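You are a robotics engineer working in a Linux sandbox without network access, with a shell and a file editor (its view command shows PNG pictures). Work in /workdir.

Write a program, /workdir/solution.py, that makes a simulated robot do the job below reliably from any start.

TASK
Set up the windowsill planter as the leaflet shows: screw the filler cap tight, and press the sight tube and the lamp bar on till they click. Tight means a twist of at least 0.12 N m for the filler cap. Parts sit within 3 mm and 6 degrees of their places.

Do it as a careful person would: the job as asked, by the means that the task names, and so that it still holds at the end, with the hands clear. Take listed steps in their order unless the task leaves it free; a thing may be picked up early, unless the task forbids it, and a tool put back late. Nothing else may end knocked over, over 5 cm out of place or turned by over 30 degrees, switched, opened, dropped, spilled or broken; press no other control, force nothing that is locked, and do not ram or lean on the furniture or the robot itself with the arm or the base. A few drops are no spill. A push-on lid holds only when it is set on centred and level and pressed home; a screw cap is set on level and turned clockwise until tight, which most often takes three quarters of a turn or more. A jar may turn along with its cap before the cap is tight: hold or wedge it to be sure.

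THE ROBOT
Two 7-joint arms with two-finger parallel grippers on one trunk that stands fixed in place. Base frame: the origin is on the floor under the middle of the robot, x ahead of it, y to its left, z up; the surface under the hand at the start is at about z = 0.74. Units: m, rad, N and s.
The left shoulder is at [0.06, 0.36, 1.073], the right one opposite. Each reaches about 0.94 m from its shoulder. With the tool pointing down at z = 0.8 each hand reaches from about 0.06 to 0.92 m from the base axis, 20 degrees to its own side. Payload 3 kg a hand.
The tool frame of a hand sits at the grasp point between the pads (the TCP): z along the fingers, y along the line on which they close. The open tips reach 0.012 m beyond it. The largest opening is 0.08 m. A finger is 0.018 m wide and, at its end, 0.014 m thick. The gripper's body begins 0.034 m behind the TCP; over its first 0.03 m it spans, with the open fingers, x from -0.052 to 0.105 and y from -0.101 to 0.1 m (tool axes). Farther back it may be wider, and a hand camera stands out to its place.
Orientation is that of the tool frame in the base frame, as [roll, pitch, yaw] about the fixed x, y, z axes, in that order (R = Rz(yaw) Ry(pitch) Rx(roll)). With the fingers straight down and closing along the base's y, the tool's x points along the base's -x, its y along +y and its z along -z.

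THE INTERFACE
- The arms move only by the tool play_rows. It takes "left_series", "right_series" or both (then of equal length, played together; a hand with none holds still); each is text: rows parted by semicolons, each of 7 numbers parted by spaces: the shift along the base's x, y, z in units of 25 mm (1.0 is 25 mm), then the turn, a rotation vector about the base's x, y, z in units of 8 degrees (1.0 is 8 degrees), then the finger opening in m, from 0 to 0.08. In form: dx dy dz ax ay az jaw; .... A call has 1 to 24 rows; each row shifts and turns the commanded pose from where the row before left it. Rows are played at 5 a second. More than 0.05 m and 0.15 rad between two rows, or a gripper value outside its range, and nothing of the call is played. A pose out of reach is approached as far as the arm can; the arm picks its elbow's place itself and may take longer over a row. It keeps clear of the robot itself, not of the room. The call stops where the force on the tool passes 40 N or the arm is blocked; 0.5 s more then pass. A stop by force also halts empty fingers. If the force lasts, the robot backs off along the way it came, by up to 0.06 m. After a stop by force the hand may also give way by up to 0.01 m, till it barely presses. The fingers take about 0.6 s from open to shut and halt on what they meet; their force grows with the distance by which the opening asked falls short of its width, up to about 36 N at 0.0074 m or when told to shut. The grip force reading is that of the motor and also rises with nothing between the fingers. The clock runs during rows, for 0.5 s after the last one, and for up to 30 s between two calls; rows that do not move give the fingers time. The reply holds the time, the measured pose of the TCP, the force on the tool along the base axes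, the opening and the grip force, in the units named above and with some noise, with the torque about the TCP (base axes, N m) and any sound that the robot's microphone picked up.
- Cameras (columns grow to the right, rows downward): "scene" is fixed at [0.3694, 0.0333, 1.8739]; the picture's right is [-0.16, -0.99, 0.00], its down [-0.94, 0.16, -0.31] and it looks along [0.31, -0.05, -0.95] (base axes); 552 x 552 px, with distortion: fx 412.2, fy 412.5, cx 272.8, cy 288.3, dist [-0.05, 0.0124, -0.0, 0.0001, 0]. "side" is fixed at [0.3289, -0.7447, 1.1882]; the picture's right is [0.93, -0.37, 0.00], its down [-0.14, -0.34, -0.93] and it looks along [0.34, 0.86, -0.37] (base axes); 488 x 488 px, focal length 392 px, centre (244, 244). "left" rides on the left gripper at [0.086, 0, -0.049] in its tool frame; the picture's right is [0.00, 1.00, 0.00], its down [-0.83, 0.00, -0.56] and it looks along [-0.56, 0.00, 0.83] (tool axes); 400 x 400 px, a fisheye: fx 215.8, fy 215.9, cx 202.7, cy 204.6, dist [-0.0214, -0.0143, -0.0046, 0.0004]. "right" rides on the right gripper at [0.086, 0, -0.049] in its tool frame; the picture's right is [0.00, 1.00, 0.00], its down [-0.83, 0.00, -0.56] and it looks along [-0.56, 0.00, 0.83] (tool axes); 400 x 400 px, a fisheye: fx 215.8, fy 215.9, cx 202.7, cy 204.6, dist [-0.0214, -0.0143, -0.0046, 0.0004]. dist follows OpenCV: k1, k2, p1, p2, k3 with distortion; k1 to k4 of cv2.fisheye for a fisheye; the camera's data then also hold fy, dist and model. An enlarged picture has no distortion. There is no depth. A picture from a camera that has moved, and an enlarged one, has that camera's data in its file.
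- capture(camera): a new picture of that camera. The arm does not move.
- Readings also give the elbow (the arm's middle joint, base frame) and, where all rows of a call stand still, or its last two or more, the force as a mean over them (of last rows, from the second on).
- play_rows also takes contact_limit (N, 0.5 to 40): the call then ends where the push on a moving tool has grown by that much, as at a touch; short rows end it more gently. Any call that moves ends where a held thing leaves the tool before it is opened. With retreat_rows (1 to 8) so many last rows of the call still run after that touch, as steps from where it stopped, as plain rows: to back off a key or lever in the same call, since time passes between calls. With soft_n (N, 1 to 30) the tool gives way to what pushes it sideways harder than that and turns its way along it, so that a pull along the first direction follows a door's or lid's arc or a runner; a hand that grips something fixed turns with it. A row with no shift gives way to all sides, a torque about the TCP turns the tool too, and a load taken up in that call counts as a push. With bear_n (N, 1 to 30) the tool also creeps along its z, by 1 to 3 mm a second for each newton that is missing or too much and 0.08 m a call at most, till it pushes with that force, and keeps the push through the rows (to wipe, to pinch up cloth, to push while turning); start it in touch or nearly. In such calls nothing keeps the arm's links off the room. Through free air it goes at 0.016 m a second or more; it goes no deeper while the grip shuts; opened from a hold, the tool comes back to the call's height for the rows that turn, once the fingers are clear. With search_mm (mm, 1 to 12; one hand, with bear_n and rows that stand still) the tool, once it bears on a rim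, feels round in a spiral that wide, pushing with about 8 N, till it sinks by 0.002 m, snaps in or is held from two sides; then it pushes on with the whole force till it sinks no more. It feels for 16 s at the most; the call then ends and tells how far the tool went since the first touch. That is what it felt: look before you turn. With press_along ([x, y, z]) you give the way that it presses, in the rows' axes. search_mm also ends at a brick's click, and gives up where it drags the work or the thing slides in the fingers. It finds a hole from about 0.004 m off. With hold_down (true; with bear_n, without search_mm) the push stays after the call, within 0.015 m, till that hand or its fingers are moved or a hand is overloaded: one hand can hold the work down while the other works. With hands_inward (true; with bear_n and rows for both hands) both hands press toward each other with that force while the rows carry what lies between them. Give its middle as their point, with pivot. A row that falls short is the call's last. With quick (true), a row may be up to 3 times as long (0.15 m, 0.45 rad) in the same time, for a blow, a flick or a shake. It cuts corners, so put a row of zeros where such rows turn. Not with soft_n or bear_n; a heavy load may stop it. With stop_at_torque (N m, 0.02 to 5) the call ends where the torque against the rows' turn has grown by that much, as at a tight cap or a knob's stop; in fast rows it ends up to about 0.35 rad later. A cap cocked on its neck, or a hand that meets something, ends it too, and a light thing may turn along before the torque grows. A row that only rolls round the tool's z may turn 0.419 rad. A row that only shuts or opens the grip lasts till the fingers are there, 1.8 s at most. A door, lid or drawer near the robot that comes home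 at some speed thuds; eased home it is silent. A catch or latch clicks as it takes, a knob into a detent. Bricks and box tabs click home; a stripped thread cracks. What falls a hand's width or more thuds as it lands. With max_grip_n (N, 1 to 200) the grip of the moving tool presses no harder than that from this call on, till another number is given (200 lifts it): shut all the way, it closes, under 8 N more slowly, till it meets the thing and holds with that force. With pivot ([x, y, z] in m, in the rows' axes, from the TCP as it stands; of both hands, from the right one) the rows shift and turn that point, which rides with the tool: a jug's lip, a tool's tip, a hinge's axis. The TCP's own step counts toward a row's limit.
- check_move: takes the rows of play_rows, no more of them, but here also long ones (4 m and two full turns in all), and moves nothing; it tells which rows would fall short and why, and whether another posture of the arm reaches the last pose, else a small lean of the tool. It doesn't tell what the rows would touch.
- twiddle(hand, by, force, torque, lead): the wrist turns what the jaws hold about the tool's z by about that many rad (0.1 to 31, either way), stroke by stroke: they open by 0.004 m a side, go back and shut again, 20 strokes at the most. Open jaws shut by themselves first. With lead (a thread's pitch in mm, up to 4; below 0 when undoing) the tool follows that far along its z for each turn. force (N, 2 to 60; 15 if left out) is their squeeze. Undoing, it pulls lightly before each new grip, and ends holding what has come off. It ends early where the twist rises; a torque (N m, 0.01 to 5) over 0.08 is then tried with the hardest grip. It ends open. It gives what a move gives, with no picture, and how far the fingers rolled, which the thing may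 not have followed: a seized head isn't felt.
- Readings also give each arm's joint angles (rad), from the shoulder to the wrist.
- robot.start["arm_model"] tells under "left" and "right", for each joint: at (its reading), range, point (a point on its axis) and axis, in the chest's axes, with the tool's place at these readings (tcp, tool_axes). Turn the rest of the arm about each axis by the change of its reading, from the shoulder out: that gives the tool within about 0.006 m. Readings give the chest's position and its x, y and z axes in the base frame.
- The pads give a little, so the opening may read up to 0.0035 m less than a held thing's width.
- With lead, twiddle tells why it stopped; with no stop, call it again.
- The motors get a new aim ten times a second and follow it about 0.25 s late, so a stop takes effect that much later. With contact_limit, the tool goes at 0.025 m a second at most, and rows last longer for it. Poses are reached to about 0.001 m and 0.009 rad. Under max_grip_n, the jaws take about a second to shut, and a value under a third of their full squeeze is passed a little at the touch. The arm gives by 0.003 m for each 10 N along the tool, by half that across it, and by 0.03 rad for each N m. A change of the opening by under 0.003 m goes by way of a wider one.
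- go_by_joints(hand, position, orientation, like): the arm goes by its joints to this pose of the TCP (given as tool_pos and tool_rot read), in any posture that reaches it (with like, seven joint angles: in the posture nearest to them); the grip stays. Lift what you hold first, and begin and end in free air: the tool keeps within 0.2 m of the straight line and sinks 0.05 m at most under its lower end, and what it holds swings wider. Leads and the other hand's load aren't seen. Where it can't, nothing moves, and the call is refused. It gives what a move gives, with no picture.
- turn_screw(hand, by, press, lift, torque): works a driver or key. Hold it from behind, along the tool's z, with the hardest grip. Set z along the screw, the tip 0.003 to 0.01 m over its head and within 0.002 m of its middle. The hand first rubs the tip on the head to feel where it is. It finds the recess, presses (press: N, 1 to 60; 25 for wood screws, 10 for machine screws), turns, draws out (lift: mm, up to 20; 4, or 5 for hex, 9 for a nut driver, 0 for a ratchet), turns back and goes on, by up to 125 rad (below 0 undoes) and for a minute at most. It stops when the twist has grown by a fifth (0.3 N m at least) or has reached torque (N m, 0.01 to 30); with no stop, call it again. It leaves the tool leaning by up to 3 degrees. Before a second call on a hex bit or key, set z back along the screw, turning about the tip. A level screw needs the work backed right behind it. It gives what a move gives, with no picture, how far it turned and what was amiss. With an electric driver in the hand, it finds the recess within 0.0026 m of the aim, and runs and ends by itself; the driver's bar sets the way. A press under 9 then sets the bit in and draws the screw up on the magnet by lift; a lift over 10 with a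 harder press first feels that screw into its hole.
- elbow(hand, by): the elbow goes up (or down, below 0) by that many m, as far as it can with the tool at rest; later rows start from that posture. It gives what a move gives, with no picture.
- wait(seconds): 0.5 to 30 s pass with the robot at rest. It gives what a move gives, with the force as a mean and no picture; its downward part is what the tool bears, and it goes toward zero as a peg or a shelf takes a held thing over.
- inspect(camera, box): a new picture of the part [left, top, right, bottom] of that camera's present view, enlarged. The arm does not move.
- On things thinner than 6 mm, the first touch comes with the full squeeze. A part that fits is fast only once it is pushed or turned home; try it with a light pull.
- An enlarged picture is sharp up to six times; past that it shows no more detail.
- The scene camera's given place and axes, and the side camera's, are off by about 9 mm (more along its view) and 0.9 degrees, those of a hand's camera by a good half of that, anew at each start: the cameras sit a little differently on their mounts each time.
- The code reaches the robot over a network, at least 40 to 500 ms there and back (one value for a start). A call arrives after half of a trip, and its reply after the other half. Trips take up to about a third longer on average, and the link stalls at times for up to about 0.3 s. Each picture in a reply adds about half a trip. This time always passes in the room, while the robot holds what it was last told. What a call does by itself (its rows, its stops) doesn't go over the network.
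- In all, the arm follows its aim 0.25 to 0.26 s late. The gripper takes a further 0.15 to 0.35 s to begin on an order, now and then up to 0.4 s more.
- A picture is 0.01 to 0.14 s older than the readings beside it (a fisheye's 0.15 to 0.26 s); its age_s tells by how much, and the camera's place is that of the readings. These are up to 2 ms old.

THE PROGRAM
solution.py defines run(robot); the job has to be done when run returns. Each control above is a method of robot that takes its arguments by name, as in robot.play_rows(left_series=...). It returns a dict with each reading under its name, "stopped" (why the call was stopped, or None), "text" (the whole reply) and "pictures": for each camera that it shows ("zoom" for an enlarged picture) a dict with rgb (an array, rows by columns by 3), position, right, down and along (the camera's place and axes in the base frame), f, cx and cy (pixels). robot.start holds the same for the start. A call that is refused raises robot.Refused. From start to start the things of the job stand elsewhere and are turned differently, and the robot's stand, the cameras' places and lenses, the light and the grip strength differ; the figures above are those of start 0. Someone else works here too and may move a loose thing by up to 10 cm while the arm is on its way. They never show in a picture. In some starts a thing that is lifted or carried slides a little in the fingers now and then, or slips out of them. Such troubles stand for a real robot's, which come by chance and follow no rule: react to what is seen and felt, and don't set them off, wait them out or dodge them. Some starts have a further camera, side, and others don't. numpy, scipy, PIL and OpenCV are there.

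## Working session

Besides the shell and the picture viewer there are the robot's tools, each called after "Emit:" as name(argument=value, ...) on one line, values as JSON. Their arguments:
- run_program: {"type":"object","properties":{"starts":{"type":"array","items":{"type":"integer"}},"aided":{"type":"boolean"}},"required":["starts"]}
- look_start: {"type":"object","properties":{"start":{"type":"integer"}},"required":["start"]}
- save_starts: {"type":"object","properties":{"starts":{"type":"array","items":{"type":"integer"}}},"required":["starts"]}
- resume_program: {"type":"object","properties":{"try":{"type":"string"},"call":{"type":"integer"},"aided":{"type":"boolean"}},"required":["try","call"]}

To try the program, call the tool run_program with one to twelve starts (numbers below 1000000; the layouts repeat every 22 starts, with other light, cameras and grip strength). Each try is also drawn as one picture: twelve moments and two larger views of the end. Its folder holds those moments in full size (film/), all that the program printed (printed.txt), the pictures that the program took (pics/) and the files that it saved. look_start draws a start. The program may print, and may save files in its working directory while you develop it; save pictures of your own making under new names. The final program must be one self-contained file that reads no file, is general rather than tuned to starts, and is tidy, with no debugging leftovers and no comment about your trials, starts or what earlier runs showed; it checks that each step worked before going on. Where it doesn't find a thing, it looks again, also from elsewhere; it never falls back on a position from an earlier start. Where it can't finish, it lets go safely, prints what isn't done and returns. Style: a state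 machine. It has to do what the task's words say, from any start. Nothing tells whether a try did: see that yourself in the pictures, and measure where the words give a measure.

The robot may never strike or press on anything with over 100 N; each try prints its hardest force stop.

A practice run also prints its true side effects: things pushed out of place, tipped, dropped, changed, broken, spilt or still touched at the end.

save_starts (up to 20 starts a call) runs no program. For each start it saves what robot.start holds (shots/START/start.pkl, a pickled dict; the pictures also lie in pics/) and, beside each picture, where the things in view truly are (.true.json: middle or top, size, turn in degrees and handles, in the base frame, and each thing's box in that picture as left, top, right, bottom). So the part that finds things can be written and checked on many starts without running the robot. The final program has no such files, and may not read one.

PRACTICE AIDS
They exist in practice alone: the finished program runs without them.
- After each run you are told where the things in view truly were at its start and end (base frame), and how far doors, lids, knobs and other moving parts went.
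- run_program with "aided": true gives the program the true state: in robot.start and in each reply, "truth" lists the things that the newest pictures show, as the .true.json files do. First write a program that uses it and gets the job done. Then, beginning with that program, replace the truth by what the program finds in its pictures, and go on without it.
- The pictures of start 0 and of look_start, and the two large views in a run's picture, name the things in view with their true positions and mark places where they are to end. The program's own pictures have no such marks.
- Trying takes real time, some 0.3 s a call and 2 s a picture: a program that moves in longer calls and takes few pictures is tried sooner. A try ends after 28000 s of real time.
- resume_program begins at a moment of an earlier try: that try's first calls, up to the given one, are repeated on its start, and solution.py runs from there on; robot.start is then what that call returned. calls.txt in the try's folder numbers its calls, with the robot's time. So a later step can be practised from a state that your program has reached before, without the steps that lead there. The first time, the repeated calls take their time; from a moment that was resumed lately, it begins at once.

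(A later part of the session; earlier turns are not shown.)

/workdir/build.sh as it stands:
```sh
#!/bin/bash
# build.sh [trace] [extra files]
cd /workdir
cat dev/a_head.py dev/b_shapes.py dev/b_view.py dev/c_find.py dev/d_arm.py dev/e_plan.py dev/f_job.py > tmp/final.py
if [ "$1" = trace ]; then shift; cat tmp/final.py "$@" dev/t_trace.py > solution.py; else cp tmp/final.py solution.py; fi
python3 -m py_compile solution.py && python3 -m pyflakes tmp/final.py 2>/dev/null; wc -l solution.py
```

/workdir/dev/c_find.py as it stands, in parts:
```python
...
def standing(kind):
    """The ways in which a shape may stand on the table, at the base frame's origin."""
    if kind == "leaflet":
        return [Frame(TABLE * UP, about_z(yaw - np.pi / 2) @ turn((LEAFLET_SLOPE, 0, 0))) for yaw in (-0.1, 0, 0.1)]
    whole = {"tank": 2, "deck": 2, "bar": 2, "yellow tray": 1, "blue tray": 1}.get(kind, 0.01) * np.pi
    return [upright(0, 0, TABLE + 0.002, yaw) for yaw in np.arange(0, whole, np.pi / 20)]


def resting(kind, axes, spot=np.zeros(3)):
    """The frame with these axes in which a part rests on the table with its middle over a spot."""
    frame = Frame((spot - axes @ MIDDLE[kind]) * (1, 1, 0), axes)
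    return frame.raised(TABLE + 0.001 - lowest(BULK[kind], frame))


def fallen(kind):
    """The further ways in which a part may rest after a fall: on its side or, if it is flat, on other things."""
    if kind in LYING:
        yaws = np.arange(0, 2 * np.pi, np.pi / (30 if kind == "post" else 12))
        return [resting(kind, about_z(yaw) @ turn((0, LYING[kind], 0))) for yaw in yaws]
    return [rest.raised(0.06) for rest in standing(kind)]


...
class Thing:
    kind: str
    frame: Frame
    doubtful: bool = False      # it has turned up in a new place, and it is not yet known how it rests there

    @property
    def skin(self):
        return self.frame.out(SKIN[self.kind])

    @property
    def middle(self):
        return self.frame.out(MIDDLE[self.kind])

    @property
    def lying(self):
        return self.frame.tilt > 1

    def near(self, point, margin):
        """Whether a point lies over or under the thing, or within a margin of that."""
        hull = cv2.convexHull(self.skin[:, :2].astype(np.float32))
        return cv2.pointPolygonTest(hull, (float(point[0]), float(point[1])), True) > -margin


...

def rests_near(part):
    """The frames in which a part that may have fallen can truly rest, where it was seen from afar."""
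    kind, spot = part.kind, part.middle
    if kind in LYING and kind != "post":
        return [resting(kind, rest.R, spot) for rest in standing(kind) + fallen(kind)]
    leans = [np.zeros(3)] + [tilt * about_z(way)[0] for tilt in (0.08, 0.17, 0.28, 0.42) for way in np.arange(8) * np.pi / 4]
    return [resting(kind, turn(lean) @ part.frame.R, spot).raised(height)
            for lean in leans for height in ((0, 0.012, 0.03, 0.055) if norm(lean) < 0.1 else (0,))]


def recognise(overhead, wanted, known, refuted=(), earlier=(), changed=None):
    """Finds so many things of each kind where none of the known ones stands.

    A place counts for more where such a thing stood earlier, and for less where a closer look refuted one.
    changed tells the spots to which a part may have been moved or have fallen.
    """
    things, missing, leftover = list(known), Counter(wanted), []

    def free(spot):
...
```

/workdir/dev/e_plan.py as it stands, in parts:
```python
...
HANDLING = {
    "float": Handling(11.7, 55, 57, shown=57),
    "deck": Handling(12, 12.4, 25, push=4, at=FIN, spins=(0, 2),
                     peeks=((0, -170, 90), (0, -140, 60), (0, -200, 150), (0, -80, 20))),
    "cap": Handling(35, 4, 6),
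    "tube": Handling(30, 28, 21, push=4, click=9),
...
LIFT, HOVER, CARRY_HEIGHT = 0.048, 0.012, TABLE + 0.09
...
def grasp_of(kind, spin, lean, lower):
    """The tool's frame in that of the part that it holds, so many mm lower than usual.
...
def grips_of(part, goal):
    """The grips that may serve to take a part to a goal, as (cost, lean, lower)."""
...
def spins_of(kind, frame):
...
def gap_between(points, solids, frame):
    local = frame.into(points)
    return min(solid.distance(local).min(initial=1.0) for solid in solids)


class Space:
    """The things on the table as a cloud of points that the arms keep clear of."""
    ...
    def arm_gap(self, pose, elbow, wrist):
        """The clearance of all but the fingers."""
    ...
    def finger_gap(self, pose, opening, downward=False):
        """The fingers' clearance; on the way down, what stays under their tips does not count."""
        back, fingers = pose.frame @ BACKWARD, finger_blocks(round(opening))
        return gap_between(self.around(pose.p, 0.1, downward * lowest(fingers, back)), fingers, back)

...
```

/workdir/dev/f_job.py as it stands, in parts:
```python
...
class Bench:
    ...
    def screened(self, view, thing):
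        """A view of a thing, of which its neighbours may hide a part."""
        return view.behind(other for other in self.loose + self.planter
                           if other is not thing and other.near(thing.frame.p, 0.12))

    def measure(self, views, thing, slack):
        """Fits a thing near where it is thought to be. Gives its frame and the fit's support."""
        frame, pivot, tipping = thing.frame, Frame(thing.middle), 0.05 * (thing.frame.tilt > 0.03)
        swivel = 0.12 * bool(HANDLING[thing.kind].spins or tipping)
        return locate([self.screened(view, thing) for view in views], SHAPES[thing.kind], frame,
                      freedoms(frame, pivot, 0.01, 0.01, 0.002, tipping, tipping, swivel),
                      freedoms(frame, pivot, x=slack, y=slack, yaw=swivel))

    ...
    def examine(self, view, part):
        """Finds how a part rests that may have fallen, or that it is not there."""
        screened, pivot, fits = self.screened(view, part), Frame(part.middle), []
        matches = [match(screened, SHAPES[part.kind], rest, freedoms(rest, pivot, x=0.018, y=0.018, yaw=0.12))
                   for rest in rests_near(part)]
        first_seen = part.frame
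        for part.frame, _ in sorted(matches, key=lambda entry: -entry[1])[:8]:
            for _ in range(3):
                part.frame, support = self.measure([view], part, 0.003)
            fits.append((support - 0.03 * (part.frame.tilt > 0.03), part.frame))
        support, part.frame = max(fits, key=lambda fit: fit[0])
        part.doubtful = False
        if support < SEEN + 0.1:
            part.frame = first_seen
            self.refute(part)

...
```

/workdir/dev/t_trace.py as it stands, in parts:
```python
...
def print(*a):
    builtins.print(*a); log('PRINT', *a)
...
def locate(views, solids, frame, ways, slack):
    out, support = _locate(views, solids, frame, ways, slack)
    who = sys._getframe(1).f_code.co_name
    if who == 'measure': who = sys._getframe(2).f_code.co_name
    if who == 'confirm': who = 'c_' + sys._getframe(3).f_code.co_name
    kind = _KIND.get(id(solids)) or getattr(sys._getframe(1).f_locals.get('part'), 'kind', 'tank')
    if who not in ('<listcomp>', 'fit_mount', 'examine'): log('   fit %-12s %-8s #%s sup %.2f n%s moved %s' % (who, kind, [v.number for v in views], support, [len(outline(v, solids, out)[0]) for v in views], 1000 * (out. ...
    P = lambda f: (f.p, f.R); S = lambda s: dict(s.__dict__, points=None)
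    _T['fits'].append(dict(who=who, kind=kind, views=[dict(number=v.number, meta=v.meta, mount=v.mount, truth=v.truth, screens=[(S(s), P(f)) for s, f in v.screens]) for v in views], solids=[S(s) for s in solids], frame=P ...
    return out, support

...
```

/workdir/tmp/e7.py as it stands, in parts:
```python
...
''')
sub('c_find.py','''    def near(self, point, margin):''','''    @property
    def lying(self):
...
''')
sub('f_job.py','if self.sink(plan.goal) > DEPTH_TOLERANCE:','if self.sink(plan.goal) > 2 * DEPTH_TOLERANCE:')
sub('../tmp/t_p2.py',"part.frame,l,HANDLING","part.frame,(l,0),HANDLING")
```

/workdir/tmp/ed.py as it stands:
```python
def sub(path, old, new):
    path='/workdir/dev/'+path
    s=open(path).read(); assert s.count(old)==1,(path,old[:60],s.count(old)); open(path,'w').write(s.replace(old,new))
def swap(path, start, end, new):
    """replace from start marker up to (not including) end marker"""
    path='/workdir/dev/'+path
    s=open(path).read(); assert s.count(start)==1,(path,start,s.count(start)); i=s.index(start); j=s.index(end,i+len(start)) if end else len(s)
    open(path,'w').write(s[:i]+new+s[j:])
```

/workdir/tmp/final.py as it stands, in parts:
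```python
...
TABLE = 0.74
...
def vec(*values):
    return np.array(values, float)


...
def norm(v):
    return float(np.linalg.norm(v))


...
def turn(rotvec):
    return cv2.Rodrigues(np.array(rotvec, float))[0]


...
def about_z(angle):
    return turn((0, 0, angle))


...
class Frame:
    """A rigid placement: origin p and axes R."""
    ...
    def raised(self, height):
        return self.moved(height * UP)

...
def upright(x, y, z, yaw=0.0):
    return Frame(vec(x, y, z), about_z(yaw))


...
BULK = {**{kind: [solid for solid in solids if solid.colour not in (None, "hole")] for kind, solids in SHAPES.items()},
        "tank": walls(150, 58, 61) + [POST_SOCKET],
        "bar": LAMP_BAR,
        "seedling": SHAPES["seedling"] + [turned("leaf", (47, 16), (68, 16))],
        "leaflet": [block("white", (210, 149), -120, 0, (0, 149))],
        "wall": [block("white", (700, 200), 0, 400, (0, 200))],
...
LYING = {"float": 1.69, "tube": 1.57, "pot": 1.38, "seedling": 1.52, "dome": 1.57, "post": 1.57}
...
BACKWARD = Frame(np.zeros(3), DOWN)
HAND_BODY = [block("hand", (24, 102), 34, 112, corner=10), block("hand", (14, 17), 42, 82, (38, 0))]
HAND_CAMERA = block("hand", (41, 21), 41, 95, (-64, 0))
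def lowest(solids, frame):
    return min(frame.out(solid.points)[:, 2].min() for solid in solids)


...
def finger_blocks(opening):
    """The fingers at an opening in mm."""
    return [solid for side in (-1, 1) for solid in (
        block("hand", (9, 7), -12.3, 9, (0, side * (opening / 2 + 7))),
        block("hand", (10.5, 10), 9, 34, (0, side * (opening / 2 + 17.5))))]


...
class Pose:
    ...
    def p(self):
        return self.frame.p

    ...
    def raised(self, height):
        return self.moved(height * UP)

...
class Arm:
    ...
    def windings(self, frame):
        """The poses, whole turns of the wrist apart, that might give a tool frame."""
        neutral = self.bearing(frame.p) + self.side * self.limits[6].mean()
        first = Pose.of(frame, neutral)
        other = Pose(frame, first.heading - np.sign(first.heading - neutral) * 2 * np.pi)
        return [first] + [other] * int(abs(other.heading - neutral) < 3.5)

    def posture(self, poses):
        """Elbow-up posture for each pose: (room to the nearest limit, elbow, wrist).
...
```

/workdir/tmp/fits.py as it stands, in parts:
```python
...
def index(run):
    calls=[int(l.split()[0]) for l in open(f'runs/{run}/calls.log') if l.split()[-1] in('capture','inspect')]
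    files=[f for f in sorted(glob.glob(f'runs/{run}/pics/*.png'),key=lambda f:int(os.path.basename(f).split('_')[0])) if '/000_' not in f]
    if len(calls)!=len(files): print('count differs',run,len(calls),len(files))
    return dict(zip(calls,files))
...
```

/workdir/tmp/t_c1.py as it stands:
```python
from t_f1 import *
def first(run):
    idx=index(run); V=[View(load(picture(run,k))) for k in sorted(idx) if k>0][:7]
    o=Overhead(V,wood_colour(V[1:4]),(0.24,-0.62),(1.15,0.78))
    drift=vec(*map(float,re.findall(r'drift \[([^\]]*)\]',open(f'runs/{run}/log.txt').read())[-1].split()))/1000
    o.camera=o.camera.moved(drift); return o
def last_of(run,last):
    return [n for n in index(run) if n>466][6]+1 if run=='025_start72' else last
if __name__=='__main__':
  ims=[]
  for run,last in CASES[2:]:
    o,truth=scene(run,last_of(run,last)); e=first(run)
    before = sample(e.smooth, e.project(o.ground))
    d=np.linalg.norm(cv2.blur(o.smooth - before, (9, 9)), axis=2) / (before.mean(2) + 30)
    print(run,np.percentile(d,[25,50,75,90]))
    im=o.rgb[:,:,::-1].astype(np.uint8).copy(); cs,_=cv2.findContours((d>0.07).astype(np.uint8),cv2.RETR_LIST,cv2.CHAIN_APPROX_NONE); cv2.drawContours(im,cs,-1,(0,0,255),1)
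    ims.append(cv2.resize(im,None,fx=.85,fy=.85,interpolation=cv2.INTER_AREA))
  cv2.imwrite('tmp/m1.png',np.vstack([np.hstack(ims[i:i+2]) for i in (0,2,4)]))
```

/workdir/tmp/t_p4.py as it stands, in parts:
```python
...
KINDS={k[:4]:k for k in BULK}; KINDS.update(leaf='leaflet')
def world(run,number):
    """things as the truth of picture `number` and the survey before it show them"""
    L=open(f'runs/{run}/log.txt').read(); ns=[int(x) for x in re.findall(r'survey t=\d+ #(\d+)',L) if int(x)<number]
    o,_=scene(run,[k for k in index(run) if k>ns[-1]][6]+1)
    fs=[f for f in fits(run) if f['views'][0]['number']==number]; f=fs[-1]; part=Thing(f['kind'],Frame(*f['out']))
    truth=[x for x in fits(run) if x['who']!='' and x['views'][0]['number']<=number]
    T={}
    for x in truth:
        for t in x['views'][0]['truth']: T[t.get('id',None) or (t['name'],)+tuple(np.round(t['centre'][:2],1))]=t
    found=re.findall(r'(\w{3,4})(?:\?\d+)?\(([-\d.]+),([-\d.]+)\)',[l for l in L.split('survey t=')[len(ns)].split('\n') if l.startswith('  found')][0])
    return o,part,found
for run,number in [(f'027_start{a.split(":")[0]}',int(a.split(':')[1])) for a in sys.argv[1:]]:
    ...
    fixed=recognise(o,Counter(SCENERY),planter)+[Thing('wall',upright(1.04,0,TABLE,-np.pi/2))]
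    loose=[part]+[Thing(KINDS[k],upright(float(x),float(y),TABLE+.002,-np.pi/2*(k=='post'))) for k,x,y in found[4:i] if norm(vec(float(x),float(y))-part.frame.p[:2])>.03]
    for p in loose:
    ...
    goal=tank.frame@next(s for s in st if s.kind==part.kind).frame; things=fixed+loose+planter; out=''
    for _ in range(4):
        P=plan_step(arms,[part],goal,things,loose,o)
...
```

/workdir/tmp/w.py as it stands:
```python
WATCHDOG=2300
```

```bash
cd /workdir/tmp; python3 - <<'EOF'
s=open('t_p4.py').read()
i=s.index("    for _ in range(4):")
s2=s[:i]+'''    sp=Space([t for t in things if t is not part]); own=Space([part]); print(run,number,part.kind,'mid',part.middle,'axis',part.frame.R[:,2])
    rows=[]
    for cost,lean,lower in grips_of(part,part.frame):
      for arm in arms:
        for spin in spins_of(part.kind,part.frame):
          for pose in arm.windings(part.frame@grasp_of(part.kind,spin,lean,lower)):
            room,el,wr=arm.posture([pose,pose.raised(LIFT)]); op=round(HANDLING[part.kind].width+7); back=pose.frame@BACKWARD
            g=dict(room=room.min(),finger=sp.finger_gap(pose,op,True),floor=lowest(finger_blocks(op),back)-lowest(BULK[part.kind],part.frame)+.004,
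                   body=gap_between(sp.points,HAND_BODY,back)-.002,cam=gap_between(sp.points,[HAND_CAMERA],back)-.002,table=lowest(HAND_BODY+[HAND_CAMERA],back)-TABLE-.01,arm=sp.arm_gap(pose,el[0],wr[0])-.002,own=own.arm_gap(pose,el[0],wr[0])+.002)
            rows.append((sum(min(v-.002,0) for v in g.values())+.01*min(g.values()),lean,lower,arm.name[0],-pose.frame.R[2,1],pose.heading,g))
    for r in sorted(rows,key=lambda r:-r[0])[:3]: print('   %.4f lean %.2f lower %d %s roll %.2f h %.1f'%r[:6],{k:round(1000*v) for k,v in r[6].items()})
'''
open('t_p5.py','w').write(s2)
EOF
export OMP_NUM_THREADS=1; (timeout 500 python3 t_p5.py 84:73 85:74 85:480  > c2a.txt 2>&1 &) ; timeout 500 python3 t_p5.py 87:145 87:360 90:368 85:433; sleep 3; cat c2a.txt
```

```text
027_start87 145 tube mid [0.75 0.09 0.75] axis [ 0.81 -0.58 -0.11]
   -0.0080 lean 1.57 lower 0 l roll -0.00 h -3.8 {'room': 14, 'finger': 3, 'floor': 15, 'body': -2, 'cam': 8, 'table': 39, 'arm': -2, 'own': 30}
   -0.0080 lean 1.57 lower 0 l roll -0.15 h -3.7 {'room': 5, 'finger': 2, 'floor': 10, 'body': -2, 'cam': 8, 'table': 26, 'arm': -2, 'own': 30}
   -0.0080 lean -1.57 lower 0 l roll 0.00 h -0.6 {'room': 24, 'finger': 4, 'floor': 16, 'body': -2, 'cam': 20, 'table': 42, 'arm': -2, 'own': 30}
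027_start87 360 post mid [ 0.65 -0.17  0.77] axis [-0.27  0.9   0.34]
   -0.0080 lean 1.25 lower 80 l roll -0.48 h -1.5 {'room': 30, 'finger': 8, 'floor': 31, 'body': -2, 'cam': 2, 'table': 8, 'arm': -2, 'own': 12}
   -0.0080 lean 1.25 lower 80 r roll -0.48 h -1.5 {'room': 5, 'finger': 8, 'floor': 31, 'body': -2, 'cam': 2, 'table': 8, 'arm': -2, 'own': 12}
   -0.0080 lean -1.25 lower 80 l roll 0.48 h -4.6 {'room': 15, 'finger': 8, 'floor': 31, 'body': -2, 'cam': 6, 'table': 8, 'arm': -2, 'own': 12}
027_start90 368 post mid [ 0.77 -0.13  0.76] axis [-0.23  0.97  0.04]
   -0.0355 lean -1.57 lower 40 l roll 0.52 h -4.5 {'room': 8, 'finger': 0, 'floor': 3, 'body': -2, 'cam': 42, 'table': -9, 'arm': -9, 'own': -5}
   -0.0395 lean 1.57 lower 40 l roll -0.52 h -1.4 {'room': 14, 'finger': 0, 'floor': 3, 'body': -2, 'cam': -2, 'table': -9, 'arm': -9, 'own': -5}
   -0.0505 lean -1.25 lower 80 r roll 0.52 h 1.8 {'room': 9, 'finger': 20, 'floor': 0, 'body': 9, 'cam': 60, 'table': -15, 'arm': -15, 'own': -11}
027_start85 433 dome mid [0.56 0.07 0.76] axis [ 0.97  0.22 -0.04]
   -0.0095 lean -1.57 lower 0 l roll 0.43 h 0.2 {'room': 12, 'finger': 0, 'floor': 16, 'body': -2, 'cam': 23, 'table': 4, 'arm': -2, 'own': 8}
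   -0.0095 lean -1.57 lower 0 r roll 0.43 h 0.2 {'room': 30, 'finger': 0, 'floor': 16, 'body': -2, 'cam': 23, 'table': 4, 'arm': -2, 'own': 8}
   -0.0100 lean -1.57 lower 0 l roll 0.15 h 0.2 {'room': 30, 'finger': 0, 'floor': 23, 'body': -2, 'cam': 7, 'table': 37, 'arm': -2, 'own': 17}
027_start84 73 float mid [0.74 0.15 0.75] axis [ 0.03 -0.99 -0.14]
   -0.0080 lean -1.25 lower 0 l roll 0.15 h -1.5 {'room': 11, 'finger': 2, 'floor': 3, 'body': -2, 'cam': 22, 'table': 12, 'arm': -2, 'own': 16}
   -0.0082 lean -1.57 lower 0 l roll 0.15 h -1.5 {'room': 30, 'finger': 2, 'floor': 4, 'body': -2, 'cam': 18, 'table': 21, 'arm': -2, 'own': 25}
   -0.0096 lean -1.57 lower 0 l roll 0.29 h -1.5 {'room': 10, 'finger': 7, 'floor': 0, 'body': -2, 'cam': 12, 'table': 5, 'arm': -2, 'own': 9}
027_start85 74 float mid [0.55 0.15 0.75] axis [ 0.3  -0.94 -0.14]
   -0.0100 lean -1.57 lower 0 l roll 0.00 h -1.3 {'room': 30, 'finger': 0, 'floor': 7, 'body': -2, 'cam': 10, 'table': 34, 'arm': -2, 'own': 37}
   -0.0100 lean -1.57 lower 0 l roll -0.15 h -1.3 {'room': 30, 'finger': 0, 'floor': 4, 'body': -2, 'cam': 17, 'table': 19, 'arm': -2, 'own': 23}
   -0.0100 lean -1.57 lower 0 l roll 0.15 h -1.2 {'room': 30, 'finger': 0, 'floor': 4, 'body': -2, 'cam': 2, 'table': 19, 'arm': -2, 'own': 23}
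027_start85 480 post mid [0.76 0.12 0.74] axis [ 0.03  1.   -0.05]
   -0.0266 lean 1.57 lower 155 l roll -0.42 h -1.6 {'room': 30, 'finger': 2, 'floor': 9, 'body': -2, 'cam': 3, 'table': -7, 'arm': -7, 'own': -3}
   -0.0266 lean -1.57 lower 155 r roll 0.42 h 1.6 {'room': 30, 'finger': 2, 'floor': 9, 'body': -2, 'cam': 19, 'table': -7, 'arm': -7, 'own': -3}
   -0.0324 lean -1.57 lower 120 r roll 0.42 h 1.6 {'room': 30, 'finger': 3, 'floor': 7, 'body': -2, 'cam': 3, 'table': -9, 'arm': -9, 'own': -5}
```

```bash
cd /workdir; cat > tmp/e8.py <<'EOF'
import sys; sys.path.insert(0,'/workdir/tmp')
from ed import *
swap('c_find.py','def rests_near(','def recognise(','''def rests_near(part):
    """The frames in which a part that may have fallen can truly rest, where it was seen from afar."""
    kind, spot, tilts = part.kind, part.middle, (0.08, 0.17, 0.28, 0.42)
    if kind in LYING and kind != "post":
        return [resting(kind, rest.R, spot) for rest in standing(kind) + fallen(kind)]
    axes = [part.pivot.R[:, 1], -part.pivot.R[:, 1]] if part.lying else [about_z(i * np.pi / 4)[0] for i in range(8)]
    leans = [np.zeros(3)] + [tilt * axis for tilt in tilts for axis in axes]
    return [resting(kind, turn(lean) @ part.frame.R, spot).raised(height)
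            for lean in leans for height in ((0, 0.012, 0.03, 0.055) if norm(lean) < 0.1 else (0,))]


''')
sub('c_find.py','''    def near(self, point, margin):''','''    @property
    def pivot(self):
        """A level frame in its middle, with x along the thing if that lies on its side."""
        return upright(*self.middle, np.arctan2(*self.frame.R[1::-1, 2]) * self.lying)

    def near(self, point, margin):''')
sub('f_job.py','''        frame, pivot, tipping = thing.frame, Frame(thing.middle), 0.05 * (thing.frame.tilt > 0.03)
''','''        frame, pivot, tipping = thing.frame, thing.pivot, 0.05 * (thing.frame.tilt > 0.03)
''')
sub('f_job.py','0.01, 0.01, 0.002, tipping, tipping, swivel)','0.01, 0.01, 0.002, tipping * (not thing.lying), tipping, swivel)')
sub('f_job.py','''        screened, pivot, fits = self.screened(view, part), Frame(part.middle), []
''','''        screened, pivot, fits = self.screened(view, part), part.pivot, []
''')
for f in ('t_p4.py','t_p5.py'):
    sub('../tmp/'+f,r"found=re.findall(r'(\w{3,4})(?:\?\d+)?\(",r"found=re.findall(r'(\w{3,4}(?:\?\d+)?)\(")
    sub('../tmp/'+f,"[Thing(KINDS[k],upright(float(x)","[Thing(KINDS[k.split('?')[0]],upright(float(x)")
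    sub('../tmp/'+f,"if norm(vec(float(x),float(y))-part.frame.p[:2])>.03]","if not (k.startswith(part.kind[:4]) and '?' in k)]")
    sub('../tmp/'+f,"    return o,part,found","""    if part.kind=='post': part.frame=Frame(part.frame.p,part.pivot.R@turn((0,part.frame.tilt,0)))
    return o,part,found""")
EOF
python3 tmp/e8.py; cd tmp; export OMP_NUM_THREADS=1; (timeout 500 python3 t_p4.py 84:73 85:74 85:480 85:330 > c2a.txt 2>&1 &) ; timeout 500 python3 t_p4.py 87:145 87:360 90:354 90:368 85:433; sleep 30; cat c2a.txt
```

```text
027_start87 145 tube  NONE 31s
027_start87 360 post  [post r w1.7 h1.9 lean+0.27 -> h-0.0 lean+0.62 aside (0.26,-0.35) t89] [post r w2.3 h3.1 lean-0.27 -> h-0.0 lean+1.30 aside (0.36,-0.30) t0] [post r w2.9 h0.0 lean+0.17 -> h-0.1 lean+0.17 seat (0.64,0.04) t0] 11s
027_start90 354 post  [post r w2.8 h1.9 lean-0.11 -> h0.0 lean+0.00 aside (0.26,-0.45) t89] [post r w2.0 h0.0 lean+0.62 -> h1.6 lean-0.95 seat (0.72,0.09) t0] 5s
027_start90 368 post  [post r w2.9 h1.8 lean-0.04 -> h0.0 lean+0.00 aside (0.26,-0.45) t89] [post r w2.0 h0.0 lean+0.62 -> h1.6 lean-0.95 seat (0.72,0.08) t0] 7s
027_start85 433 dome  NONE 24s
027_start84 73 float  NONE 22s
027_start85 74 float  NONE 25s
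027_start85 480 post  NONE 23s
027_start85 330 pot  [pot l w2.6 h-2.4 lean-0.39 -> h0.0 lean+1.00 aside (0.36,0.35) t0] [pot l w3.0 h-0.0 lean+0.17 -> h-0.3 lean+0.17 seat (0.64,0.18) t0] 4s
```

```bash
cd /workdir; sed -i "s/if who not in ('<listcomp>', 'fit_mount', 'examine')/if who not in ('<listcomp>', 'fit_mount', 'examine', '_examined')/" dev/t_trace.py; echo "WATCHDOG=3100" > tmp/w.py; ./build.sh trace tmp/w.py; cp -r dev tmp/dev_028; cd tmp; export OMP_NUM_THREADS=1; timeout 200 python3 t_plan.py 18 19 | cut -c1-700
```

```text
2015 solution.py
18 6s domR-0.50(2.6)
19 8s posR(2.9)>0.41,-0.15 domR-0.50(2.5)
```

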